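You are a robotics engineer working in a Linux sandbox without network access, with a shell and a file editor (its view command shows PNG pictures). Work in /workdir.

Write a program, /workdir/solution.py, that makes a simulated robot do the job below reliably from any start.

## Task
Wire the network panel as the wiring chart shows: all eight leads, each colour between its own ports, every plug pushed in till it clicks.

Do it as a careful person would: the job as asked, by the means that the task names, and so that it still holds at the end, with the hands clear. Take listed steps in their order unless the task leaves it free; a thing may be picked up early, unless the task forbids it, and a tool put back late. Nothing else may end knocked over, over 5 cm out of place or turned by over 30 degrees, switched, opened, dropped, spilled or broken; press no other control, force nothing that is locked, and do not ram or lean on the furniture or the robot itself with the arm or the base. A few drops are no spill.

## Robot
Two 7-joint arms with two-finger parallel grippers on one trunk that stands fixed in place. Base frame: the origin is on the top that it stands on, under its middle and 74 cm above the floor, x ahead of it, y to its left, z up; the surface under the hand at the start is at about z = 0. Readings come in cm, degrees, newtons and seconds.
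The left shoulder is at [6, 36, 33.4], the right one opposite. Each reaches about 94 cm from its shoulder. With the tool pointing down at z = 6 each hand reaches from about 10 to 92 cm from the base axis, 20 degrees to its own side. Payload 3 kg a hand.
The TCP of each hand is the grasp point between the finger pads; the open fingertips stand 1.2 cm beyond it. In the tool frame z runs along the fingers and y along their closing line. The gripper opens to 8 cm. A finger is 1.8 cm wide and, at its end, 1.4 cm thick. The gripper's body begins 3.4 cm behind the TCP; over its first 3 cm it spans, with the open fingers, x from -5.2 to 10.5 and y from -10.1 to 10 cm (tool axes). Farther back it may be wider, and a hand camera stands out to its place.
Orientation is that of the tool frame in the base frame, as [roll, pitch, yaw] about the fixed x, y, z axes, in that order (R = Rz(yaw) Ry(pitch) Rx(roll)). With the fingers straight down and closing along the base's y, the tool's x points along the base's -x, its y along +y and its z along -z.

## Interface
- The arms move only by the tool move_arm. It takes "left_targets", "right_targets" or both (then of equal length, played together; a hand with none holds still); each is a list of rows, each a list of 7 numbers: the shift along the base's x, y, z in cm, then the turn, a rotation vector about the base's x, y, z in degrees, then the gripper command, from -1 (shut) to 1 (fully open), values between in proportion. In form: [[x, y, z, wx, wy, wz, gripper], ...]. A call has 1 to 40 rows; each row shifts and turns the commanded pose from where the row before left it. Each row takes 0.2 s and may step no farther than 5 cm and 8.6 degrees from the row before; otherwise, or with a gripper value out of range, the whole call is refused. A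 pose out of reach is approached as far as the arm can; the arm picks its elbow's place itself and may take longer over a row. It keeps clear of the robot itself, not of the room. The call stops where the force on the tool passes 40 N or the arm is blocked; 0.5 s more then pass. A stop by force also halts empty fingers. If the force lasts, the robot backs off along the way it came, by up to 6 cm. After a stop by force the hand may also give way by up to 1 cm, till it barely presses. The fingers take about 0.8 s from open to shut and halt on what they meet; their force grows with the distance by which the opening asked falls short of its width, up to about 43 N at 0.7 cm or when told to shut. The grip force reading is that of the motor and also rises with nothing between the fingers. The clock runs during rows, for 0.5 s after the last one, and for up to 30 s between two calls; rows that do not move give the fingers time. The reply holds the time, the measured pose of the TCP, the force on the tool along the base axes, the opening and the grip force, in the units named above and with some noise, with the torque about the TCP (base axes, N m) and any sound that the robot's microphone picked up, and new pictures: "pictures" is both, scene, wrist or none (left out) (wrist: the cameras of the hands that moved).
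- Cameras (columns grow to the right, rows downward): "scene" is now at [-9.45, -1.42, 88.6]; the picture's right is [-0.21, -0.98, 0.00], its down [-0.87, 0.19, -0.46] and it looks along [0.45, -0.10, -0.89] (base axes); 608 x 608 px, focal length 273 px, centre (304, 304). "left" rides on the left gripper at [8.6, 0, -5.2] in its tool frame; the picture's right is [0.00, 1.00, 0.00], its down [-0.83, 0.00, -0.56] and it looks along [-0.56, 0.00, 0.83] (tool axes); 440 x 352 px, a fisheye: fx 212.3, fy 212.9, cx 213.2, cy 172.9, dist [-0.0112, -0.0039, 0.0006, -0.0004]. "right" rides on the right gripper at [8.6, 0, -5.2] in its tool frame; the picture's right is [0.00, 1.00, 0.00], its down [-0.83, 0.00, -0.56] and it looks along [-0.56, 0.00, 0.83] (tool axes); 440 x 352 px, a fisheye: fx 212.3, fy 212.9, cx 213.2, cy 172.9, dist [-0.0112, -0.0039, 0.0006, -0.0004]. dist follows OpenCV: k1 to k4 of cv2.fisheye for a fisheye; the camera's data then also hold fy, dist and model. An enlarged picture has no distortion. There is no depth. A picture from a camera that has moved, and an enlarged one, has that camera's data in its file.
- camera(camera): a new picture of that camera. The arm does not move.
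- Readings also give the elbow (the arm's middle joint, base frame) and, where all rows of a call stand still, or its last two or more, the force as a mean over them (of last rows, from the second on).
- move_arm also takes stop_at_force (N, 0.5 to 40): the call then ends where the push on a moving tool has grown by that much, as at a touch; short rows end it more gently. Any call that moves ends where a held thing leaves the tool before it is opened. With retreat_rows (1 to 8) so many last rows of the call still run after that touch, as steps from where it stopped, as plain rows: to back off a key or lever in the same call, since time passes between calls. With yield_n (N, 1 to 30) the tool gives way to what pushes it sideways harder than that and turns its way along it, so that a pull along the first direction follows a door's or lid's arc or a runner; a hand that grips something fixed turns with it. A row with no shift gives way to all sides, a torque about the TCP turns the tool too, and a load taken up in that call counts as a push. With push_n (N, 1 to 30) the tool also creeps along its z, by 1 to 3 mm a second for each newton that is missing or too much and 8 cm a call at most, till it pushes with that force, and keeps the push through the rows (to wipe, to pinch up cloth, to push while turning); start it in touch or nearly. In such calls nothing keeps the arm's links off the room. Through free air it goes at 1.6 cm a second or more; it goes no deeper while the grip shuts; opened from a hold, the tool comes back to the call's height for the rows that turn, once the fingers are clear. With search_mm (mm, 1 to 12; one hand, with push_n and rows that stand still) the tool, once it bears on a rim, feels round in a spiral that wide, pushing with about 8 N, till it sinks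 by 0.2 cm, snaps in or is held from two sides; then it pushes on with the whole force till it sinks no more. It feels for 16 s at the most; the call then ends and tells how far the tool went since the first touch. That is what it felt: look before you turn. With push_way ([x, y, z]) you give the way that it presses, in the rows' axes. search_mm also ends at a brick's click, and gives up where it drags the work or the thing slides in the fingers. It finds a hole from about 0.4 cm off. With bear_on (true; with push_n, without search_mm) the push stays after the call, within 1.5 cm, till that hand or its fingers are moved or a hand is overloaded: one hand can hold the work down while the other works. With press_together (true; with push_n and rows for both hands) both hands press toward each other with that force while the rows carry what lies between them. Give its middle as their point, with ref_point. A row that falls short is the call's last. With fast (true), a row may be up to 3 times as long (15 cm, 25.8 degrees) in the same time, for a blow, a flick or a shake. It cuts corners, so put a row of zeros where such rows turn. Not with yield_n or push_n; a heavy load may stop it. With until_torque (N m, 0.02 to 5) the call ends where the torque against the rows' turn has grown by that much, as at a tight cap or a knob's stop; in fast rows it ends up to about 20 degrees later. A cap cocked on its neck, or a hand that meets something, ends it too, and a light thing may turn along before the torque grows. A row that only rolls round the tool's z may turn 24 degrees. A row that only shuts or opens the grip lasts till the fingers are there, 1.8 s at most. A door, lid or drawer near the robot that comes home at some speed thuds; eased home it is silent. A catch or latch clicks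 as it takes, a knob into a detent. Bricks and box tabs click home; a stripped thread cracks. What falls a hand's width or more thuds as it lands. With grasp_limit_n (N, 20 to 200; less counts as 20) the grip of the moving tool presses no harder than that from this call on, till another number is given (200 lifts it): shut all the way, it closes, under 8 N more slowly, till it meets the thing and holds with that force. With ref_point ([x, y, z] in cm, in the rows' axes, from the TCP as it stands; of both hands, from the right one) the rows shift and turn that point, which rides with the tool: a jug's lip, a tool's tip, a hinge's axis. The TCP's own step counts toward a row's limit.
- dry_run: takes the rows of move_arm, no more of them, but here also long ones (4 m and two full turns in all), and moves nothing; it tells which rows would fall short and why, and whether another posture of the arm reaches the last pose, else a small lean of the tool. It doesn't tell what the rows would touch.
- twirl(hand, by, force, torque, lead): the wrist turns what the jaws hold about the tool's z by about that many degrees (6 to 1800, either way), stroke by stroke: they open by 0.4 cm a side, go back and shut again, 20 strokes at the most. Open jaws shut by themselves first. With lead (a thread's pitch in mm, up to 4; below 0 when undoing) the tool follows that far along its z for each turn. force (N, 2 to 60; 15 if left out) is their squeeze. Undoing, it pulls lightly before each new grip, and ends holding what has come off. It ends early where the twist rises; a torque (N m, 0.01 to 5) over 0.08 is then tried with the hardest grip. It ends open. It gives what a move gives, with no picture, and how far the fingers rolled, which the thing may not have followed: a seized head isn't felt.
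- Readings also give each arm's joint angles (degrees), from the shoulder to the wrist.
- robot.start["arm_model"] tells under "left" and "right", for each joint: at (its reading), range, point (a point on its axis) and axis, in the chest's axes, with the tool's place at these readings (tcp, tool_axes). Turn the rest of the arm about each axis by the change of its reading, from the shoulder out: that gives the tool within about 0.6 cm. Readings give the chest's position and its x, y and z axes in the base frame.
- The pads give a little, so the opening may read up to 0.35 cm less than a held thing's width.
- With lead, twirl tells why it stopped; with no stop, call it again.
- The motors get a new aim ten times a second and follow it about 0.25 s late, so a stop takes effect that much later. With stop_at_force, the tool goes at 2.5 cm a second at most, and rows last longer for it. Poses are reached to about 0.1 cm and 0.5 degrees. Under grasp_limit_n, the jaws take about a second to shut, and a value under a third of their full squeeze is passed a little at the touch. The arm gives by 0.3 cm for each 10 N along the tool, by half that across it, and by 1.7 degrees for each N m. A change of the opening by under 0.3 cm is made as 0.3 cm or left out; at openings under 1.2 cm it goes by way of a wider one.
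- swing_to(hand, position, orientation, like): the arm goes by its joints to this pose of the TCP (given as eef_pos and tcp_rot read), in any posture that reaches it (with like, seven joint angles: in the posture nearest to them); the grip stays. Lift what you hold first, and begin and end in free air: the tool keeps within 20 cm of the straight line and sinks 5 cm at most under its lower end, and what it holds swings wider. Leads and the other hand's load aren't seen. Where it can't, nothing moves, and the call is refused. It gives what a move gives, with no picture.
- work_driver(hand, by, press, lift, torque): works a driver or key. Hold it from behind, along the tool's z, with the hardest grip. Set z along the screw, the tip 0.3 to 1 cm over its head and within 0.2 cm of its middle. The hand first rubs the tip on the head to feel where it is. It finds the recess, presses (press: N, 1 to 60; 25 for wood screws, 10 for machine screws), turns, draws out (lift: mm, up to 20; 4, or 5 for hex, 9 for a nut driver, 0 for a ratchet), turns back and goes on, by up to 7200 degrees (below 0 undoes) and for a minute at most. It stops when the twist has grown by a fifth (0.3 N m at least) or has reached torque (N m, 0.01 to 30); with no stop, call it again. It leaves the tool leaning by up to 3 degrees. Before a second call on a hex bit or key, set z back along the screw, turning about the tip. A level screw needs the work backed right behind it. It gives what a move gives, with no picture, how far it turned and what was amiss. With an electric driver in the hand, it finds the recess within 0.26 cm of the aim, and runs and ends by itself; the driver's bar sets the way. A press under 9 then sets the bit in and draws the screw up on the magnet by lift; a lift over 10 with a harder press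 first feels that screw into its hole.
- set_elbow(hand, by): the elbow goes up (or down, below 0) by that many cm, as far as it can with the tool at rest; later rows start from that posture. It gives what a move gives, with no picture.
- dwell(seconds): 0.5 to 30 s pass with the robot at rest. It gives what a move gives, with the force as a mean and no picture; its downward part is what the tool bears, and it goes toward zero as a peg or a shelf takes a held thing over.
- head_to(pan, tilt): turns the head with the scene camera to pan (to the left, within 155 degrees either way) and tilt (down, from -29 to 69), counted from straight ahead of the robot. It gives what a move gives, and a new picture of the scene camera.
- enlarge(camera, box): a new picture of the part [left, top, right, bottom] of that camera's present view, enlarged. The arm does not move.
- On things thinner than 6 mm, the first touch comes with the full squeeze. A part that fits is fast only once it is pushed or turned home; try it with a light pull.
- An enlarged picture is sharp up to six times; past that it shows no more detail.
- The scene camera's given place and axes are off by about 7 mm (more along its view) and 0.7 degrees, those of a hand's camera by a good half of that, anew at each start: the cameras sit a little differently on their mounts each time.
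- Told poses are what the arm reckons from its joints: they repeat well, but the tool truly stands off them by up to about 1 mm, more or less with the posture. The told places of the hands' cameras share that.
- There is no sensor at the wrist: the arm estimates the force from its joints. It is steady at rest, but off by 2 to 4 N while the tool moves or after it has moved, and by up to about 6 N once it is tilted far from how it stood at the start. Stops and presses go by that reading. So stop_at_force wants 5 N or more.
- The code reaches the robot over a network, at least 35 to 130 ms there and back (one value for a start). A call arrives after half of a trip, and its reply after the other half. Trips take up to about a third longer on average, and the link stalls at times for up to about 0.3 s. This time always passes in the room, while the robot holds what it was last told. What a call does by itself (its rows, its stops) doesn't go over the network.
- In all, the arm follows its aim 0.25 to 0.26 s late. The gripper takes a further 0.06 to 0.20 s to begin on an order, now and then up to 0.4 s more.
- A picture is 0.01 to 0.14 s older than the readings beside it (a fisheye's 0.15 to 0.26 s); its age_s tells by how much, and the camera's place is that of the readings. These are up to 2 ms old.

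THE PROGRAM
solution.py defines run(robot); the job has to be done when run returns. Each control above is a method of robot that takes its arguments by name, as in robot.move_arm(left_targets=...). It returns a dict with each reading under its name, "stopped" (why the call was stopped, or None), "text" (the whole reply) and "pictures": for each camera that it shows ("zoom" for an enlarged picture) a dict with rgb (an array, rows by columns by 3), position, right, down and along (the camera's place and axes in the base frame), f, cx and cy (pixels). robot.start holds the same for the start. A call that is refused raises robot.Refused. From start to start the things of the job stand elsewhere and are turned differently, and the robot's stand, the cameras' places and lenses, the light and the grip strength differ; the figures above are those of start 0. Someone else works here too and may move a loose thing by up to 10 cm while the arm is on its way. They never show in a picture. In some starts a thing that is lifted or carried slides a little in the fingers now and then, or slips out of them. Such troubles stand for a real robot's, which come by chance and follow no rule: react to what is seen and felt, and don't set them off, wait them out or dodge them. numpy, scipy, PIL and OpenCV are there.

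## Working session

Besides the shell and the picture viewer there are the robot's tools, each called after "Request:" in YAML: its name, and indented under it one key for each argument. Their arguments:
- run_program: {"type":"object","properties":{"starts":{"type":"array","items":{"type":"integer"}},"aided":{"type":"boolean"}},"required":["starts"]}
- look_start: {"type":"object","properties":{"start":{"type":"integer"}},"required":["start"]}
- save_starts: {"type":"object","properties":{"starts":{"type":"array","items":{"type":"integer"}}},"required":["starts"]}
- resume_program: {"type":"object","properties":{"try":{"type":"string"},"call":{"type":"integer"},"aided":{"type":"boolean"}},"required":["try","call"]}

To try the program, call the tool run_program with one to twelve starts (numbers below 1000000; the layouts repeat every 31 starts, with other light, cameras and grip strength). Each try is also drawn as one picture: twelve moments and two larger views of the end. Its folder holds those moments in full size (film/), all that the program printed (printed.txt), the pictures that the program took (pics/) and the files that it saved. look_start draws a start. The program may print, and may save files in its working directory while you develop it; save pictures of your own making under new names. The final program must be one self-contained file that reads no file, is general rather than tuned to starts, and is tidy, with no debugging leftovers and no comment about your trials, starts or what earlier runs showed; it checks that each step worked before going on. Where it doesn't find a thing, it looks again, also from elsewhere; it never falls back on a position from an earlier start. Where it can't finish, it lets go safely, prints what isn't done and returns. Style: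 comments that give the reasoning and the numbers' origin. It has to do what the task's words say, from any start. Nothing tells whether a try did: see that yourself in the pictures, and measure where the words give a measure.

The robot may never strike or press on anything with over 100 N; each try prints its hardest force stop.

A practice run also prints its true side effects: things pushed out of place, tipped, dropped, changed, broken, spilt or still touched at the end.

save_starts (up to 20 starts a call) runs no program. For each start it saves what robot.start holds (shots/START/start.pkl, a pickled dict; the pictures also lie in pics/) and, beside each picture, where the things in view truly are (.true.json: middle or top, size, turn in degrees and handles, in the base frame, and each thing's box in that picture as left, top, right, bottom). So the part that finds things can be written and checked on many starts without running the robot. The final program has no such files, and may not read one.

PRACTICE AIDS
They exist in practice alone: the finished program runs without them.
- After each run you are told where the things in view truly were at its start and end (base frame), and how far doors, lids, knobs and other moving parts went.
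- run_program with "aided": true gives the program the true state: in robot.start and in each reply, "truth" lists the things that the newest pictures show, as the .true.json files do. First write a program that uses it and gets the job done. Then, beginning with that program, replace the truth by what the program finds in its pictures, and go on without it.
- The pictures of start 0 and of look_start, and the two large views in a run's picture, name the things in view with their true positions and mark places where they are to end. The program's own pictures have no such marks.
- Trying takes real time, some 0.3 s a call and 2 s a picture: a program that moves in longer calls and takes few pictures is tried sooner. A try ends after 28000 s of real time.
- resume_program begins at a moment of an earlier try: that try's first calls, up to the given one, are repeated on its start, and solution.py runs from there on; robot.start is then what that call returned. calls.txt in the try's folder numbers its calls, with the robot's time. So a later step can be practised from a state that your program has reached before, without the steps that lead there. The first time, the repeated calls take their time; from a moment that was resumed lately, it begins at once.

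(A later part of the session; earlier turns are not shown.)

Request:
run_program:
  starts: [156,157,159,161,163,164,166,169,171,173]

```text
start 156: the program ran to its end; ended at 932 s after 589 calls; force stops 0; side effects: none; picture: runs/043_start156/film.png
truly, at the start (base frame, cm): yellow network lead middle [39.3, 12.2, 0.2]; yellow network plug middle [26.9, 12.7, 0.7], turned -93.0 degrees; yellow network plug middle [51.6, 11.6, 0.7], turned -93.0 degrees; white usb lead middle [41.7, 18.5, 0.3]; white usb plug middle [29.4, 18.8, 0.6], turned -92.0 degrees; white usb plug middle [53.8, 18.1, 0.5], turned -92.0 degrees; black power lead middle [32.0, 18.6, 0.2]; black power plug middle [19.8, 17.9, 0.6], turned -87.0 degrees; black power plug middle [44.2, 19.1, 0.6], turned -87.0 degrees; black power lead middle [34.4, 29.1, 0.2]; black power plug middle [22.8, 25.1, 0.6], turned -71.0 degrees; black power plug middle [45.9, 33.0, 0.6], turned -71.0 degrees; blue network lead middle [31.6, -39.6, 0.2]; blue network plug middle [44.0, -38.9, 0.7], turned -87.0 degrees; green network lead middle [40.4, -47.1, 0.5]; green network plug middle [27.5, -44.3, 0.7], turned -93.0 degrees
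truly, at the end (base frame, cm): yellow network lead middle [35.0, -3.1, 9.0]; yellow network plug middle [32.2, -10.5, 4.5], turned 100.0 degrees; yellow network plug middle [40.8, 4.4, 4.5], turned -79.0 degrees; white usb lead middle [28.8, -2.9, 10.8]; white usb plug middle [31.6, -7.2, 4.7], turned 101.0 degrees; white usb plug middle [30.1, 0.6, 4.7], turned -79.0 degrees; black power lead middle [37.7, -19.7, 7.6]; black power plug middle [35.3, -26.6, 4.7], turned 113.0 degrees; black power plug middle [44.2, -13.5, 4.7], turned -117.0 degrees; black power lead middle [36.5, -10.4, 9.1]; black power plug middle [32.9, -13.9, 4.7], turned 132.0 degrees; black power plug middle [43.5, -10.0, 4.7], turned -115.0 degrees; blue network lead middle [38.8, -22.6, 7.5]; blue network plug middle [33.5, -17.3, 4.5], turned 101.0 degrees; blue network plug middle [46.9, -28.0, 4.5], turned -79.0 degrees; green network lead middle [31.4, -26.3, 9.8]
 [ 2.  -1.3  6.6] ax[ -2. -22.] hd-6 [(1, 0.7, 0.82, 0.05)] [0.7]
[755s c476]  plan c0.0 hd90 roll0 gap11  
[762s c480]   shut 1.1
[764s c482]   grip left [ 0.33 -0.05 -1.9 ] 0.76
[781s c493]  hang right [ 0.9  0.7 14.5] ax[ 3. 27.] hd-2 [(1, 0.69, 0.84, 0.05)] [0.69]
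[781s c494]  plan c0.0 hd-92 roll4 gap14 rise2 
[791s c499]   shut 1.1
[794s c501]   grip right [ 0.19  0.09 -1.88] 0.75
[796s c502] elbow left [ 44 -34 -42 157  -4  47 -81] [ 14 -27 -10 157  20  50 -98] [-0.    0.06 -0.03] clock: 795.8
[796s c503] joints stage left [ 14 -27 -10] [ 67  12 -15]
[801s c504] joints port left [27 26 10] [ 58  -1 -31]
[801s c505]   grip left [ 0.23  0.05 -1.82] 0.8
[801s c506]   port [ 0.01 -0.01]
[805s c508]    press 20  off [0.11 0.  ] depth 0.96 [ 0.  -0.1  0.1] SNAP
[816s c512] joints port right [-11 -20 -10] [ 54  27 -21]
[816s c513]   grip right [ 0.07  0.1  -1.86] 0.76
[816s c514]   port [-0.04  0.05]
[820s c516]    press 20  off [-0.06 -0.01] depth 0.94 [-0.1 -0.1  0.1] SNAP
[828s c521]  panel [-0.   -0.01] 0.0 chart [ 21.8 -10.3]
[828s c521] == SUPPLY D left power 55
[828s c521] == DOORBELL POWER right power -55
[840s c532]  gripped right power lean 0 skew -15 [ 47.6 -52.5   1.6] moved [0.1 0. ] 1.03 [(0.72, 0.0)]
[861s c543]  hang left [0.2 0.9 5.8] ax[-5.  1.] hd4 [(1, 0.84, 0.83, 0.02)] [0.84]
[861s c544]  plan c0.3 hd90 roll16 gap13  
[868s c548]   shut 1.1
[870s c550]   grip left [ 0.33 -0.04 -2.02] 0.78
[888s c561]  hang right [-0.6 -0.1 16.3] ax[-3. 10.] hd-2 [(1, 0.67, 0.79, 0.03)] [0.67]
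[888s c562]  plan c0.3 hd-125 roll-12 gap9  
[895s c566]   shut 1.1
[898s c568]   grip right [-0.07  0.12 -2.09] 0.77
[899s c569] elbow right [ -3  22  56 118  -9  34 -36] [  5  19  47 118  -1  34 -41] [ 0.04 -0.01 -0.05] clock: 899.4
[899s c570] joints stage right [  9 -21  -4] [ 5 19 47]
[904s c571] joints port right [29 18 21] [-20  16  28]
[904s c572]   grip right [-0.19  0.12 -2.09] 0.8
[904s c573]   port [-0.01  0.15]
[908s c575]    press 20  off [-0.02  0.01] depth 0.93 [-0.   0.1  0.1] SNAP
[917s c579] joints port left [14 41 38] [-41 -20  18]
[917s c580]   grip left [ 0.15 -0.02 -1.97] 0.8
[917s c581]   port [-0.01  0.01]
[921s c583]    press 20  off [ 0.06 -0.  ] depth 0.53 [-0.1  0.2 -0.1] 
[923s c584]    press 28  off [ 0.06 -0.01] depth 0.93 [-0.5  0.2 -0.2] SNAP
[931s c589]  panel [-0.02  0.  ] 0.0 chart [ 21.7 -10.3]
all eight leads are plugged in
[931s c589] wall 2341 {'move_arm': 1814, 'enlarge': 304, 'dry_run': 47, 'dwell': 86, 'set_elbow': 41}

start 157: the program ran to its end; ended at 904 s after 557 calls; force stops 0; side effects: none; picture: runs/043_start157/film.png
truly, at the start (base frame, cm): yellow network lead middle [38.0, 16.5, 0.2]; yellow network plug middle [25.6, 17.4, 0.7], turned -94.0 degrees; yellow network plug middle [50.3, 15.6, 0.7], turned -94.0 degrees; white usb lead middle [37.1, 21.2, 0.2]; white usb plug middle [24.8, 21.9, 0.5], turned -93.0 degrees; white usb plug middle [49.2, 20.5, 0.5], turned -93.0 degrees; black power lead middle [44.4, 24.4, 0.2]; black power plug middle [32.3, 25.9, 0.6], turned -97.0 degrees; black power plug middle [56.5, 22.8, 0.6], turned -97.0 degrees; black power lead middle [33.1, 31.7, 0.2]; black power plug middle [20.8, 31.9, 0.6], turned -91.0 degrees; black power plug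 middle [45.2, 31.4, 0.6], turned -91.0 degrees; blue network lead middle [31.6, -31.0, 0.3]; blue network plug middle [19.6, -28.1, 0.7], turned -103.0 degrees; blue network plug middle [43.7, -33.8, 0.7], turned -103.0 degrees; green network lead middle [32.3, -36.4, 0.2]
truly, at the end (base frame, cm): yellow network lead middle [36.8, 1.8, 9.0]; yellow network plug middle [32.6, -4.9, 4.5], turned 88.0 degrees; yellow network plug middle [44.0, 8.0, 4.5], turned -90.0 degrees; white usb lead middle [30.7, 3.4, 10.7]; white usb plug middle [32.6, -1.5, 4.7], turned 88.0 degrees; white usb plug middle [32.8, 6.5, 4.7], turned -91.0 degrees; black power lead middle [36.9, -6.0, 9.2]; black power plug middle [32.5, -8.3, 4.7], turned 102.0 degrees; black power plug middle [43.8, -6.7, 4.7], turned -105.0 degrees; black power lead middle [36.1, -15.1, 9.4]; black power plug middle [32.3, -21.2, 4.7], turned 121.0 degrees; black power plug middle [43.6, -10.3, 4.7], turned -125.0 degrees; blue network lead middle [36.4, -18.7, 8.9]; blue network plug middle [32.4, -11.7, 4.5], turned 90.0 degrees; blue network plug middle [43.4, -25.0, 4.5], turned -92.0 degrees; green network lead middle [30.0, -20.4, 10.7]
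c455]   shut 1.1
[734s c457]   grip left [ 0.59  0.   -1.96] 0.77
[750s c465]   text: right hand out of reach, approached as far as the arm can: row 6 (row 6: the arm would meet the other arm; short by 0.7 cm and 4.0 degrees)
[750s c465] short see_hanging right [51.4 19.1 32.7] [-5.8 -0.   0. ] [ -0.  -0. -36.] [  0 -29   8 142  -4  68 -81] [-112  -16  162  104   27   48  -59]
[752s c468]  hang right [-0.8 -0.  16.4] ax[-6.  6.] hd-2 [(1, 0.66, 0.82, 0.09)] [0.66]
[752s c469]  plan c0.3 hd-126 roll-12 gap8  
[760s c473]   shut 1.1
[763s c475]   grip right [ 0.15 -0.02 -1.87] 0.81
[763s c476] joints stage left [  7 -21 -10] [-79 -32 125]
[768s c477] joints port left [22 28 12] [-63  16  91]
[768s c478]   grip left [ 0.45  0.04 -1.89] 0.83
[768s c479]   port [-0.   -0.08]
[773s c481]    press 20  off [0.12 0.06] depth 0.93 [ 0.1 -0.8  0. ] SNAP
[784s c485] joints port right [-15 -19  -6] [-23  52  62]
[784s c486]   grip right [-0.11  0.03 -1.82] 0.78
[784s c487]   port [-0.06 -0.04]
[788s c489]    press 20  off [ 0.12 -0.01] depth 0.91 [-0.1 -0.1  0.3] SNAP
[801s c493] swing right [-134   41  120  138  -37   70  -82] [ -12  -20   -9  141   -4   58 -108]
[801s c495]  panel [-0.04  0.04] -0.0 chart [23.   1.5]
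[801s c495] == SUPPLY D left power 0
[801s c495] == DOORBELL POWER right power 0
[812s c503]  gripped right power lean 0 skew 0 [ 53.6 -40.9   1.5] moved [-0.3 -0. ] 1.06 [(0.84, 0.0)]
[832s c513]  hang left [0.2 1.  6.2] ax[-0.  1.] hd-10 [(1, 0.86, 0.84, 0.02)] [0.86]
[832s c514]  plan c0.6 hd126 roll16 gap12  
[840s c518]   shut 1.1
[842s c520]   grip left [ 0.41 -0.02 -2.06] 0.77
[860s c531]  hang right [-0.6  0.2 16.7] ax[-8.  7.] hd-1 [(1, 0.74, 0.81, 0.02)] [0.74]
[860s c532]  plan c0.2 hd-88 roll-12 gap10  
[867s c536]   shut 1.1
[870s c538]   grip right [ 0.23 -0.05 -1.92] 0.74
[870s c539] joints stage right [  0 -21  -4] [53 20  1]
[876s c540] joints port right [24 15 24] [ 40  18 -22]
[876s c541]   grip right [ 0.09  0.03 -1.9 ] 0.81
[876s c542]   port [-0.03 -0.05]
[880s c544]    press 20  off [ 0.02 -0.02] depth 0.98 [ 0.2 -0.4 -0.1] SNAP
[891s c548] joints port left [20 49 33] [  8 -22 -28]
[891s c549]   grip left [ 0.21  0.09 -2.  ] 0.81
[891s c550]   port [-0.09 -0.05]
[896s c552]    press 20  off [0.18 0.01] depth 0.93 [0.1 0.3 0.2] SNAP
[904s c557]  panel [-0.05  0.08] 0.0 chart [23.   1.6]
all eight leads are plugged in
[904s c557] wall 2176 {'move_arm': 1681, 'enlarge': 307, 'dry_run': 45, 'dwell': 73, 'set_elbow': 29, 'swing_to': 5}

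start 159: the program ran to its end; ended at 935 s after 584 calls; force stops 1, the hardest at 40 N; side effects: none; picture: runs/043_start159/film.png
truly, at the start (base frame, cm): yellow network lead middle [27.7, 14.2, 0.2]; yellow network plug middle [15.4, 12.6, 0.7], turned -82.0 degrees; yellow network plug middle [39.9, 15.9, 0.7], turned -82.0 degrees; white usb lead middle [41.4, 23.5, 0.3]; white usb plug middle [29.2, 23.0, 0.6], turned -89.0 degrees; white usb plug middle [53.6, 24.2, 0.5], turned -88.0 degrees; black power lead middle [35.4, 25.6, 0.3]; black power plug middle [23.1, 25.2, 0.6], turned -86.0 degrees; black power plug middle [47.5, 26.3, 0.6], turned -84.0 degrees; black power lead middle [43.9, 33.6, 0.2]; black power plug middle [32.1, 36.9, 0.6], turned -106.0 degrees; black power plug middle [55.6, 30.3, 0.6], turned -106.0 degrees; blue network lead middle [39.0, -33.0, 0.2]; blue network plug middle [26.6, -32.9, 0.7], turned -91.0 degrees; blue network plug middle [51.4, -33.1, 0.7], turned -91.0 degrees; green network lead middle [33.9, -39.6, 0.2]
truly, at the end (base frame, cm): yellow network lead middle [36.9, 1.6, 9.0]; yellow network plug middle [33.0, -5.2, 4.5], turned 91.0 degrees; yellow network plug middle [43.7, 8.2, 4.6], turned -88.0 degrees; white usb lead middle [30.7, 2.8, 10.7]; white usb plug middle [32.9, -1.9, 4.7], turned 92.0 degrees; white usb plug middle [32.6, 6.2, 4.7], turned -86.0 degrees; black power lead middle [41.1, 1.9, 10.1]; black power plug middle [44.1, -2.9, 4.7], turned 79.0 degrees; black power plug middle [43.9, 4.4, 4.7], turned -123.0 degrees; black power lead middle [37.6, -6.3, 10.1]; black power plug middle [33.1, -8.7, 4.7], turned 87.0 degrees; black power plug middle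 [44.3, -6.5, 4.7], turned -126.0 degrees; blue network lead middle [37.6, -18.7, 8.9]; blue network plug middle [33.2, -12.1, 4.5], turned 93.0 degrees; blue network plug middle [44.9, -24.8, 4.5], turned -88.0 degrees; green network lead middle [31.5, -20.8, 10.1]
01  0.02] clock: 780.2
[780s c492] joints stage left [  0 -26  -5] [33 19 24]
[785s c493] joints port left [18 27 16] [15  1 18]
[785s c494]   grip left [ 0.39  0.11 -1.9 ] 0.8
[785s c495]   port [-0.09  0.01]
[789s c497]    press 20  off [-0.16 -0.03] depth 0.52 [-0.3 -0.1 -0.2] 
[792s c498]    press 28  off [-0.14 -0.01] depth 0.93 [-0.2 -0.2 -0.2] SNAP
[803s c502] joints port right [-18 -19  -3] [15 30 21]
[803s c503]   grip right [-0.07  0.05 -1.86] 0.76
[803s c504]   port [-0.11  0.04]
[807s c506]    press 20  off [-0.01 -0.02] depth 0.93 [ 0.2 -0.2 -0.2] SNAP
[815s c511]  panel [-0.01 -0.01] -0.0 chart [23.5 -4. ]
[815s c511] == SUPPLY D left power 0
[815s c511] == DOORBELL POWER right power 0
black lead: it does not lie where it seemed to
[826s c520]  holds {}
[836s c527] STOP stopped in row 12 (right hand): the force on the tool passed its limit at 40 N (the readings are from after th
[836s c527]   text: 
[836s c527] short grip_lying right [ 31.3 -41.5   1.6] [ 0.1 -0.1 -0.1] [-0.  0.  0.] [ -18  -19   -3  141   -1   58 -111] [-45  18  27 160 -25  31  13]
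[838s c528]  gripped right power lean -25 skew 0 [ 31.4 -41.5   1.5] moved [0.1 0. ] 1.04 [(0.8, 0.0)]
[855s c538]  hang left [ 0.5 -0.2  6.7] ax[-2. -2.] hd20 [(1, 0.76, 0.8, 0.03)] [0.76]
[855s c539]  plan c0.4 hd126 roll16 gap11  
[865s c543]   shut 1.1
[868s c545]   grip left [ 0.43 -0.04 -1.88] 0.74
[885s c556]  hang right [-0.9  0.1 16.7] ax[-9. 16.] hd3 [(1, 0.71, 0.78, 0.05)] [0.71]
[885s c557]  plan c0.1 hd-88 roll-8 gap11  
[891s c561]   shut 1.12
[894s c563]   grip right [ 0.25 -0.   -1.84] 0.78
[896s c564] elbow right [  2  29  55 108 -16  40 -28] [ 19  21  36 108   0  38 -39] [ 0.01 -0.02 -0.05] clock: 895.7
[896s c565] joints stage right [-122   43  120] [19 21 36]
[901s c566] joints port right [-78 -26 124] [ 0 20 18]
[901s c567]   grip right [ 0.15  0.02 -1.84] 0.82
[901s c568]   port [-0.04  0.02]
[906s c570]    press 20  off [ 0.06 -0.01] depth 0.96 [-0.  -1.1 -0.2] SNAP
[917s c574] joints port left [-106  -52  141] [-28 -20   6]
[917s c575]   grip left [ 0.49  0.09 -1.91] 0.8
[917s c576]   port [-0.08 -0.01]
[921s c578]    press 20  off [-0.14  0.01] depth 1.0 [ 0.  -1.2  0.3] SNAP
[934s c582] swing left [-136   40  121  139  -36   68  -83] [ -13  -20   -9  141   -3   58 -109]
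[934s c584]  panel [ 0.   -0.02] -0.0 chart [23.5 -4. ]
all eight leads are plugged in
[934s c584] wall 2290 {'move_arm': 1747, 'swing_to': 15, 'enlarge': 304, 'dry_run': 42, 'dwell': 94, 'set_elbow': 38}

start 161: the program ran to its end; ended at 897 s after 581 calls; force stops 0; side effects: none; picture: runs/043_start161/film.png
truly, at the start (base frame, cm): yellow network lead middle [33.0, 19.6, 0.3]; yellow network plug middle [20.6, 17.9, 0.7], turned -83.0 degrees; yellow network plug middle [45.2, 21.1, 0.7], turned -83.0 degrees; white usb lead middle [38.5, 26.7, 0.3]; white usb plug middle [26.3, 28.1, 0.6], turned -96.0 degrees; white usb plug middle [50.6, 25.2, 0.5], turned -97.0 degrees; black power lead middle [32.5, 30.7, 0.2]; black power plug middle [44.7, 31.4, 0.6], turned -86.0 degrees; black power lead middle [40.4, 35.2, 0.2]; black power plug middle [28.6, 38.3, 0.6], turned -105.0 degrees; black power plug middle [52.2, 32.1, 0.6], turned -105.0 degrees; blue network lead middle [29.2, -29.2, 0.2]; blue network plug middle [16.8, -30.3, 0.7], turned -85.0 degrees; blue network plug middle [41.5, -28.0, 0.7], turned -85.0 degrees; green network lead middle [42.1, -33.6, 0.2]; green network plug middle [29.8, -32.4, 0.7], turned -95.0 degrees
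truly, at the end (base frame, cm): yellow network lead middle [39.1, 7.3, 7.3]; yellow network plug middle [34.4, 1.4, 4.5], turned 87.0 degrees; yellow network plug middle [46.4, 13.9, 4.6], turned -93.0 degrees; white usb lead middle [32.1, 9.6, 10.1]; white usb plug middle [34.6, 4.8, 4.7], turned 86.0 degrees; white usb plug middle [35.0, 12.8, 4.8], turned -93.0 degrees; black power lead middle [38.1, -9.6, 9.3]; black power plug middle [33.5, -14.9, 4.7], turned 121.0 degrees; black power plug middle [45.3, -4.4, 4.7], turned -73.0 degrees; black power lead middle [38.8, -0.8, 8.6]; black power plug middle [34.2, -2.0, 4.7], turned 120.0 degrees; black power plug middle [45.6, -0.8, 4.7], turned -72.0 degrees; blue network lead middle [37.8, -12.5, 8.9]; blue network plug middle [34.0, -5.4, 4.6], turned 87.0 degrees; blue network plug middle [44.5, -19.1, 4.5], turned -94.0 degrees; green network lead middle [31.4, -14.0, 10.7]
0 [ 41.7 -36.4   1.6] moved [-0.5 -0.2] 1.04 [(0.75, 0.04)]
[714s c463] no reach <genexpr> {'right': [34.0, -37.0, 42.0]} 
[731s c473]  hang left [0.2 0.1 6. ] ax[-1. -2.] hd-5 [(1, 0.83, 0.8, 0.02)] [0.83]
[731s c474]  plan c0.6 hd126 roll16 gap12  
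[738s c478]   shut 1.12
[741s c480]   grip left [ 0.43  0.   -2.  ] 0.78
[758s c491]  hang right [-1.   0.  16.6] ax[-8.  7.] hd24 [(1, 0.68, 0.76, 0.02)] [0.68]
[758s c492]  plan c0.2 hd-88 roll-12 gap10  
[764s c496]   shut 1.08
[767s c498]   grip right [ 0.07 -0.02 -2.09] 0.73
[768s c499] elbow right [ 18  29  45 102 -13  40 -25] [ 24  26  37 102  -6  40 -30] [0.   0.02 0.01] clock: 768.0
[768s c500] joints stage left [  7 -28 -18] [24 26 37]
[772s c501] joints port left [25 18 -1] [-2  7 40]
[772s c502]   grip left [ 0.23  0.09 -1.92] 0.8
[772s c503]   port [ 0.05 -0.1 ]
[776s c505]    press 20  off [0.12 0.  ] depth 0.46 [ 0.   0.2 -0. ] 
[778s c506]    press 28  off [0.1 0. ] depth 0.94 [-0.1  0.4 -0.1] SNAP
[787s c510] joints port right [ -6 -20 -16] [-3 31 42]
[787s c511]   grip right [ 0.11  0.03 -2.11] 0.8
[787s c512]   port [-0.02  0.13]
[791s c514]    press 20  off [-0.02 -0.  ] depth 0.93 [ 0.3 -0.1 -0. ] SNAP
[799s c519]  panel [0.3  0.18] -1.0 chart [22.7 -3.7]
[799s c519] == SUPPLY D left power 0
[799s c519] == DOORBELL POWER right power 0
[810s c527]  gripped right power lean 0 skew 0 [ 54.  -38.7   1.5] moved [-0.7 -0.3] 1.04 [(0.74, 0.0)]
[828s c537]  hang left [0.2 0.6 6.1] ax[-1.  0.] hd0 [(1, 0.9, 0.81, 0.02)] [0.9]
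[828s c538]  plan c0.6 hd126 roll16 gap12  
[836s c542]   shut 1.12
[839s c544]   grip left [ 0.33 -0.   -2.05] 0.77
[855s c555]  hang right [-0.8  0.2 16.4] ax[-8.  7.] hd17 [(1, 0.65, 0.76, 0.04)] [0.65]
[855s c556]  plan c0.2 hd-88 roll-12 gap10  
[862s c560]   shut 1.12
[864s c562]   grip right [ 0.15 -0.01 -2.02] 0.76
[864s c563] joints stage right [  6 -20 -16] [63 26 -8]
[870s c564] joints port right [29 10 13] [ 47  23 -24]
[870s c565]   grip right [ 0.13  0.06 -2.03] 0.81
[870s c566]   port [-0.13  0.06]
[874s c568]    press 20  off [-0.1   0.01] depth 0.92 [-0.  -0.   0.1] SNAP
[885s c572] joints port left [26 41 19] [ 13 -23 -33]
[885s c573]   grip left [ 0.53  0.15 -2.05] 0.78
[885s c574]   port [-0.06  0.01]
[889s c576]    press 20  off [-0.11 -0.  ] depth 0.97 [0.1 0.2 0.5] SNAP
[897s c581]  panel [0.28 0.17] -0.7 chart [22.7 -3.7]
all eight leads are plugged in
[897s c581] wall 2269 {'move_arm': 1754, 'enlarge': 305, 'dry_run': 38, 'dwell': 98, 'set_elbow': 30}

start 163: the program ran to its end; ended at 903 s after 553 calls; force stops 0; side effects: none; picture: runs/043_start163/film.png
truly, at the start (base frame, cm): yellow network lead middle [43.4, 13.4, 0.2]; yellow network plug middle [31.0, 12.0, 0.7], turned -84.0 degrees; yellow network plug middle [55.7, 14.7, 0.7], turned -84.0 degrees; white usb lead middle [37.3, 17.0, 0.2]; white usb plug middle [25.0, 16.6, 0.5], turned -88.0 degrees; white usb plug middle [49.4, 17.4, 0.5], turned -88.0 degrees; black power lead middle [39.3, 20.8, 0.2]; black power plug middle [27.0, 20.6, 0.6], turned -89.0 degrees; black power plug middle [51.5, 20.9, 0.6], turned -89.0 degrees; black power lead middle [29.3, 27.9, 0.2]; black power plug middle [17.3, 25.0, 0.6], turned -76.0 degrees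; black power plug middle [41.1, 30.8, 0.6], turned -76.0 degrees; blue network lead middle [34.4, -35.8, 0.2]; blue network plug middle [22.0, -35.4, 0.7], turned -92.0 degrees; blue network plug middle [46.8, -36.3, 0.7], turned -92.0 degrees; green network lead middle [38.1, -41.6, 0.2]
truly, at the end (base frame, cm): yellow network lead middle [36.6, -2.0, 9.0]; yellow network plug middle [32.1, -8.5, 4.5], turned 87.0 degrees; yellow network plug middle [43.9, 4.0, 4.5], turned -92.0 degrees; white usb lead middle [30.4, -0.2, 10.7]; white usb plug middle [32.3, -5.1, 4.7], turned 87.0 degrees; white usb plug middle [32.6, 2.9, 4.7], turned -93.0 degrees; black power lead middle [36.2, -9.3, 9.4]; black power plug middle [32.0, -11.9, 4.7], turned 118.0 degrees; black power plug middle [43.2, -10.6, 4.7], turned -150.0 degrees; black power lead middle [35.5, -18.8, 9.4]; black power plug middle [31.4, -24.8, 4.7], turned 120.0 degrees; black power plug middle [43.0, -14.2, 4.7], turned -127.0 degrees; blue network lead middle [35.6, -22.3, 8.9]; blue network plug middle [31.8, -15.3, 4.5], turned 88.0 degrees; blue network plug middle [42.4, -28.9, 4.5], turned -93.0 degrees; green network lead middle [29.3, -23.9, 10.8]
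m and 4.0 degrees)
[725s c446] short see_hanging right [51.5 15.5 32.7] [-6.5 -0.   0. ] [ -0.  -0. -40.] [-11 -29  22 140   3  68 -82] [-113  -10  163  112   25   44  -56]
[727s c449]  hang right [-0.8 -0.7 16.9] ax[-12.  13.] hd-0 [(1, 0.71, 0.78, 0.02)] [0.71]
[727s c450]  plan c0.0 hd-88 roll-8 gap11  
[734s c454]   shut 1.11
[736s c456]   grip right [ 0.27 -0.01 -1.92] 0.82
[736s c457] joints stage left [ -3 -21   5] [-73 -30 118]
[742s c458] joints port left [10 34 29] [-32  -8  62]
[742s c459]   grip left [ 0.35  0.14 -1.91] 0.76
[742s c460]   port [ 0.01 -0.02]
[746s c462]    press 20  off [-0.19 -0.02] depth 1.01 [ 0.9 -0.8  0.1] SNAP
[758s c466] joints port right [-30 -19   8] [-17  36  49]
[758s c467]   grip right [ 0.17  0.05 -1.96] 0.78
[758s c468]   port [-0.1  -0.01]
[762s c470]    press 20  off [ 0.09 -0.03] depth 0.93 [-0.2 -0.2 -0.1] SNAP
[770s c475]  panel [-0.01 -0.  ] -0.0 chart [23.7  2.2]
[770s c475] == SUPPLY D left power 0
[770s c475] == DOORBELL POWER right power 0
[781s c483]  gripped right None lean 0 skew 0 [ 35.4 -53.1   1.3] moved [-1.3  0.5] 0.21 [(0.99, 0.01), (0.79, 0.04)]
[781s c484] no reach <genexpr> {'right': [35.0, -53.0, 42.0]} 
[794s c489]  laid out
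[800s c491] swing right [ -79  -33   52  140   28   64 -134] [ -12  -20  -10  141   -4   58 -109]
[810s c499]  gripped right power lean 0 skew 0 [ 57.6 -61.1   1.5] moved [-0.4  0.1] 1.05 [(0.89, 0.0)]
[829s c509]  hang left [-0.6 -0.1  6.6] ax[ 0. -4.] hd8 [(1, 0.84, 0.81, 0.04)] [0.84]
[829s c510]  plan c0.6 hd125 roll16 gap11  
[837s c514]   shut 1.11
[840s c516]   grip left [ 0.31 -0.05 -2.03] 0.78
[857s c527]  hang right [-0.6  0.1 16.6] ax[-10.   9.] hd2 [(1, 0.74, 0.76, 0.02)] [0.74]
[857s c528]  plan c0.2 hd-88 roll-12 gap10  
[864s c532]   shut 1.11
[867s c534]   grip right [ 0.13  0.02 -1.97] 0.8
[867s c535] joints stage right [-14 -21  16] [31 17 22]
[873s c536] joints port right [12 21 38] [14 14 -1]
[873s c537]   grip right [-0.03  0.02 -2.05] 0.81
[873s c538]   port [-0.02  0.03]
[877s c540]    press 20  off [0.01 0.03] depth 0.97 [-0.3 -0.4 -0.2] SNAP
[889s c544] joints port left [16 61 47] [-13 -19  -8]
[889s c545]   grip left [ 0.05  0.15 -1.97] 0.77
[889s c546]   port [0.03 0.01]
[893s c548]    press 20  off [ 0.09 -0.06] depth 0.97 [ 0.6 -0.2 -0.2] SNAP
[903s c553]  panel [0.01 0.  ] -0.0 chart [23.5  2.2]
all eight leads are plugged in
[903s c553] wall 2114 {'move_arm': 1630, 'enlarge': 292, 'dry_run': 40, 'dwell': 69, 'set_elbow': 31, 'swing_to': 9}

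start 164: the program ran to its end; ended at 857 s after 539 calls; force stops 0; side effects: none; picture: runs/043_start164/film.png
truly, at the start (base frame, cm): yellow network lead middle [42.4, 26.8, 0.2]; yellow network plug middle [30.0, 25.8, 0.7], turned -86.0 degrees; yellow network plug middle [54.7, 27.8, 0.7], turned -86.0 degrees; white usb lead middle [42.4, 35.1, 0.2]; white usb plug middle [31.0, 30.7, 0.5], turned -69.0 degrees; white usb plug middle [53.8, 39.4, 0.5], turned -69.0 degrees; black power lead middle [28.5, 39.8, 0.2]; black power plug middle [40.3, 37.1, 0.6], turned -103.0 degrees; black power lead middle [38.8, 43.5, 0.2]; black power plug middle [26.6, 43.7, 0.6], turned -91.0 degrees; black power plug middle [51.0, 43.2, 0.6], turned -91.0 degrees; blue network lead middle [29.2, -25.2, 0.2]; blue network plug middle [16.8, -25.8, 0.7], turned -87.0 degrees; blue network plug middle [41.6, -24.6, 0.7], turned -87.0 degrees; green network lead middle [39.3, -26.7, 0.2]; green network plug middle [27.1, -28.7, 0.7], turned -81.0 degrees
truly, at the end (base frame, cm): yellow network lead middle [35.0, 12.3, 9.1]; yellow network plug middle [31.6, 5.2, 4.6], turned 94.0 degrees; yellow network plug middle [41.6, 19.1, 4.6], turned -84.0 degrees; white usb lead middle [28.8, 13.2, 10.7]; white usb plug middle [31.3, 8.5, 4.7], turned 94.0 degrees; white usb plug middle [30.6, 16.6, 4.7], turned -84.0 degrees; black power lead middle [36.3, -4.5, 9.5]; black power plug middle [33.0, -11.1, 4.7], turned 129.0 degrees; black power plug middle [43.2, 0.9, 4.7], turned -153.0 degrees; black power lead middle [35.9, 4.8, 9.2]; black power plug middle [31.9, 1.8, 4.8], turned 128.0 degrees; black power plug middle [42.9, 4.5,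 4.8], turned -121.0 degrees; blue network lead middle [36.9, -8.0, 8.9]; blue network plug middle [32.2, -1.7, 4.5], turned 95.0 degrees; blue network plug middle [44.4, -13.7, 4.5], turned -86.0 degrees; green network lead middle [30.4, -10.6, 10.3]
e_hanging right [51.4 23.4 32.7] [-8.8 -0.  -0. ] [ -0.   0. -54.] [ -6 -29   8 142  -4  67 -87] [-74 -28 124 102  42  47 -44]
[710s c447]  hang right [-1.  -0.7 16.6] ax[-9.  5.] hd-7 [(1, 0.78, 0.76, 0.04)] [0.78]
[710s c448]  plan c0.2 hd-126 roll-12 gap8  
[717s c452]   shut 1.11
[720s c454]   grip right [ 0.05 -0.01 -1.9 ] 0.76
[720s c455] joints stage left [  0 -20 -10] [-82 -37 128]
[725s c456] joints port left [20 18  4] [-76 -18 120]
[725s c457]   grip left [ 0.33  0.12 -1.84] 0.79
[725s c458]   port [-0.04  0.03]
[728s c460]    press 20  off [ 0.07 -0.02] depth 0.81 [0.2 0.  0.3] SNAP
[740s c464] joints port right [-13 -20  -9] [-104  -44  142]
[740s c465]   grip right [-0.13  0.1  -1.89] 0.77
[740s c466]   port [0.03 0.04]
[744s c468]    press 20  off [ 0.1  -0.04] depth 0.93 [ 0.2 -0.2 -0.1] SNAP
[756s c472] swing right [-137   38  122  139  -35   68  -84] [ -12  -20   -9  141   -4   58 -109]
[756s c474]  panel [0.02 0.02] -0.0 chart [24.8 -4.9]
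[756s c474] == SUPPLY D left power 0
[756s c474] == DOORBELL POWER right power 0
[767s c482]  gripped right power lean 0 skew 0 [ 44.5 -37.8   1.6] moved [-0. -0.] 1.04 [(0.74, 0.0)]
[767s c483] no reach <genexpr> {'right': [37.0, -39.0, 42.0]} 
[784s c493]  hang left [0.3 0.3 6.1] ax[-1. -2.] hd-7 [(1, 0.68, 0.81, 0.01)] [0.68]
[784s c494]  plan c0.6 hd126 roll16 gap12  
[791s c498]   shut 1.11
[794s c500]   grip left [ 0.63 -0.   -2.04] 0.8
[811s c511]  hang right [-1.   0.1 16.5] ax[-9.  7.] hd1 [(1, 0.74, 0.79, 0.05)] [0.74]
[811s c512]  plan c0.2 hd-88 roll-12 gap10  
[817s c516]   shut 1.11
[819s c518]   grip right [ 0.27  0.01 -1.93] 0.77
[821s c519] elbow right [ 22  31  38  99 -11  39 -29] [ 29  29  30 100  -3  38 -34] [ 0.03 -0.01 -0.05] clock: 820.6
[821s c520] joints stage right [  0 -20 -10] [29 29 30]
[826s c521] joints port right [20  3 20] [ 4 26 26]
[826s c522]   grip right [ 0.07  0.09 -1.88] 0.84
[826s c523]   port [-0.1   0.03]
[830s c525]    press 20  off [0.15 0.  ] depth 0.93 [ 0.2 -0.3 -0.4] SNAP
[841s c529] joints port left [17 34 23] [-32 -20  10]
[841s c530]   grip left [ 0.17  0.1  -1.97] 0.8
[841s c531]   port [-0.09 -0.02]
[845s c533]    press 20  off [-0.03 -0.04] depth -0.04 [-0.2 -0.  -0. ] 
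[850s c534]    press 20 search off [ 0.27 -0.01] depth 0.9 [-0.2  0.6 -0. ] SNAP
[857s c539]  panel [0.01 0.  ] -0.0 chart [24.8 -4.9]
all eight leads are plugged in
[857s c539] wall 2112 {'move_arm': 1638, 'enlarge': 252, 'dry_run': 38, 'swing_to': 43, 'dwell': 80, 'set_elbow': 21}

start 166: the program ran to its end; ended at 844 s after 542 calls; force stops 0; side effects: none; picture: runs/043_start166/film.png
truly, at the start (base frame, cm): yellow network lead middle [47.7, 22.2, 0.2]; yellow network plug middle [35.3, 21.8, 0.7], turned -88.0 degrees; yellow network plug middle [60.1, 22.5, 0.7], turned -88.0 degrees; white usb lead middle [41.0, 28.0, 0.2]; white usb plug middle [29.0, 28.3, 0.5], turned -88.0 degrees; white usb plug middle [53.3, 29.2, 0.5], turned -88.0 degrees; black power lead middle [29.0, 30.6, 0.2]; black power plug middle [16.7, 30.2, 0.6], turned -90.0 degrees; black power plug middle [41.1, 30.0, 0.6], turned -90.0 degrees; black power lead middle [41.2, 38.9, 0.2]; black power plug middle [29.0, 39.7, 0.6], turned -94.0 degrees; black power plug middle [53.4, 38.1, 0.6], turned -94.0 degrees; blue network lead middle [34.3, -27.1, 0.2]; blue network plug middle [21.9, -26.7, 0.7], turned -92.0 degrees; blue network plug middle [46.7, -27.6, 0.7], turned -92.0 degrees; green network lead middle [31.3, -32.5, 0.2]
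truly, at the end (base frame, cm): yellow network lead middle [32.7, 6.8, 9.0]; yellow network plug middle [40.0, 13.0, 4.6], turned 90.0 degrees; yellow network plug middle [28.7, 0.0, 4.5], turned -90.0 degrees; white usb lead middle [26.0, 8.0, 10.3]; white usb plug middle [28.8, 11.4, 4.7], turned 90.0 degrees; white usb plug middle [28.7, 3.4, 4.7], turned -91.0 degrees; black power lead middle [33.1, -11.0, 8.0]; black power plug middle [28.7, -16.3, 4.7], turned 91.0 degrees; black power plug middle [40.0, -5.2, 4.7], turned -69.0 degrees; black power lead middle [32.7, -0.3, 8.9]; black power plug middle [28.7, -3.4, 4.7], turned 123.0 degrees; black power plug middle [39.9, -1.6, 4.7], turned -125.0 degrees; blue network lead middle [33.3, -12.9, 7.3]; blue network plug middle [28.7, -6.8, 4.5], turned 91.0 degrees; blue network plug middle [39.8, -20.0, 4.5], turned -90.0 degrees; green network lead middle [26.8, -15.5, 10.6]
8s c433]  plan c0.6 hd125 roll16 gap12  
[685s c437]   shut 1.1
[688s c439]   grip left [ 0.15 -0.12 -1.89] 0.84
[704s c450]  hang right [-0.8  0.3 16.5] ax[-8.  7.] hd12 [(1, 0.76, 0.76, 0.03)] [0.76]
[704s c451]  plan c0.2 hd-89 roll-12 gap10  
[710s c455]   shut 1.09
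[713s c457]   grip right [ 0.23  0.01 -2.04] 0.81
[714s c458] elbow right [ 17  33  44  99 -16  40 -26] [ 34  28  24  99   1  39 -36] [-0.01  0.01 -0.04] clock: 714.2
[714s c459] joints stage left [ -1 -20  -9] [34 28 24]
[719s c460] joints port left [20 19 12] [17  0 25]
[719s c461]   grip left [ 0.15  0.04 -1.85] 0.82
[719s c462]   port [-0.09 -0.03]
[723s c464]    press 20  off [ 0.02 -0.02] depth 0.9 [ 0.   0.1 -0.1] SNAP
[734s c468] joints port right [-16 -19  -5] [17 30 26]
[734s c469]   grip right [ 0.09  0.01 -2.14] 0.82
[734s c470]   port [-0.08  0.01]
[738s c472]    press 20  off [-0.08  0.02] depth 0.94 [-0.   0.  -0.1] SNAP
[746s c477]  panel [ 0.02 -0.01] 0.0 chart [22.5  1. ]
[746s c477] == SUPPLY D left power 55
[746s c477] == DOORBELL POWER right power -55
[757s c485]  gripped right power lean -25 skew 0 [ 32.4 -35.6   1.7] moved [-0.3  0. ] 1.05 [(0.89, 0.0)]
[774s c495]  hang left [ 1.8 -0.3  6.6] ax[ 4. -6.] hd7 [(1, 0.74, 0.83, 0.04)] [0.74]
[774s c496]  plan c0.5 hd124 roll16 gap12  
[781s c500]   shut 1.1
[784s c502]   grip left [ 0.27 -0.15 -1.93] 0.82
[800s c513]  hang right [-0.4 -0.5 16.9] ax[-11.   8.] hd3 [(1, 0.78, 0.79, 0.02)] [0.78]
[800s c514]  plan c0.1 hd-88 roll-12 gap10  
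[806s c518]   shut 1.12
[809s c520]   grip right [ 0.39  0.04 -1.82] 0.85
[811s c521] elbow right [ 10  39  54  98 -28  43 -20] [ 28  29  32  99  -5  39 -33] [ 0.02  0.03 -0.01] clock: 810.6
[811s c522] joints stage right [ -5 -20  -5] [28 29 32]
[815s c523] joints port right [19  7 29] [ 5  8 16]
[815s c524]   grip right [ 0.29  0.02 -1.84] 0.87
[815s c525]   port [-0.1   0.14]
[819s c527]    press 20  off [-0.03  0.  ] depth 0.56 [-0.3  0.  -0.5] 
[821s c528]    press 28  off [-0.03  0.02] depth 0.93 [-0.1  0.1 -0.6] SNAP
[830s c532] joints port left [14 28 34] [-25 -19   3]
[830s c533]   grip left [ 0.15 -0.06 -1.91] 0.84
[830s c534]   port [-0.01 -0.01]
[834s c536]    press 20  off [-0.06 -0.  ] depth 0.51 [-0.1  0.2  0.3] 
[836s c537]    press 28  off [-0.05 -0.01] depth 0.92 [-0.3  0.1  0.3] SNAP
[844s c542]  panel [ 0.01 -0.02] 0.0 chart [22.5  1. ]
all eight leads are plugged in
[844s c542] wall 2124 {'move_arm': 1675, 'enlarge': 279, 'dry_run': 28, 'dwell': 64, 'set_elbow': 34}

start 169: the program ran to its end; ended at 1265 s after 849 calls; force stops 1, the hardest at 40 N; side effects: none; picture: runs/043_start169/film.png
truly, at the start (base frame, cm): yellow network lead middle [30.3, 7.9, 0.2]; yellow network plug middle [18.0, 9.6, 0.7], turned -96.0 degrees; yellow network plug middle [42.7, 7.0, 0.7], turned -96.0 degrees; white usb lead middle [43.0, 10.4, 0.2]; white usb plug middle [30.8, 10.3, 0.5], turned -90.0 degrees; white usb plug middle [55.1, 10.5, 0.5], turned -90.0 degrees; black power lead middle [42.8, 15.1, 0.2]; black power plug middle [30.6, 15.2, 0.6], turned -90.0 degrees; black power plug middle [55.0, 15.0, 0.6], turned -90.0 degrees; black power lead middle [25.7, 19.7, 0.2]; black power plug middle [13.7, 17.2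, 0.6], turned -78.0 degrees; black power plug middle [37.6, 22.2, 0.6], turned -78.0 degrees; blue network lead middle [36.8, -40.8, 0.2]; blue network plug middle [24.4, -40.4, 0.7], turned -92.0 degrees; blue network plug middle [49.2, -41.2, 0.7], turned -92.0 degrees; green network lead middle [34.3, -47.9, 0.2]
truly, at the end (base frame, cm): yellow network lead middle [28.9, -7.0, 9.1]; yellow network plug middle [24.3, -13.4, 4.6], turned 87.0 degrees; yellow network plug middle [36.3, -1.1, 4.6], turned -93.0 degrees; white usb lead middle [21.9, -5.6, 10.2]; white usb plug middle [25.0, -2.0, 4.7], turned 87.0 degrees; white usb plug middle [24.5, -10.1, 4.7], turned -95.0 degrees; black power lead middle [28.2, -14.0, 9.4]; black power plug middle [24.0, -16.8, 4.7], turned 122.0 degrees; black power plug middle [35.3, -15.7, 4.7], turned -170.0 degrees; black power lead middle [27.4, -25.1, 6.8]; black power plug middle [35.1, -19.2, 4.7], turned 121.0 degrees; black power plug middle [23.3, -29.7, 4.7], turned -156.0 degrees; blue network lead middle [27.6, -27.1, 8.1]; blue network plug middle [23.9, -20.2, 4.5], turned 87.0 degrees; blue network plug middle [34.2, -34.0, 4.5], turned -94.0 degrees; green network lead middle [21.3, -29.4, 7.2]
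 27  1] [ 15 -15   8]
[1071s c723]   grip left [ 0.19  0.12 -2.09] 0.8
[1071s c724]   port [-0.07  0.03]
[1075s c726]    press 20  off [ 0.26 -0.  ] depth 0.91 [-0.1  0.2  0.7] SNAP
[1087s c730] joints port right [  3 -21 -24] [22 13 10]
[1087s c731]   grip right [ 0.31  0.05 -1.78] 0.78
[1087s c732]   port [ 0.01 -0.15]
[1090s c734]    press 20  off [-0.13  0.01] depth 0.84 [ 0.2 -0.  -0.1] SNAP
[1098s c739]  panel [0.   0.01] 0.0 chart [23.8  1. ]
[1098s c739] == SUPPLY D left power 0
[1098s c739] == DOORBELL POWER right power 0
[1109s c750]  gripped right power lean 0 skew -30 [ 37.6 -53.    1.5] moved [-0.4  0. ] 1.06 [(0.92, 0.0)]
[1109s c751] no reach <genexpr> {'right': [30.0, -50.0, 42.0]} 
[1126s c761]  hang left [ 0.4 -0.3  5.8] ax[-1.  4.] hd-0 [(1, 0.77, 0.84, 0.07)] [0.77]
[1126s c762]  plan c1.5 hd92 roll20 gap11  
[1134s c766]   shut 0.0
black lead: the fingers closed to 0.0 cm
[1142s c773]  holds {'right': ('power', False)}
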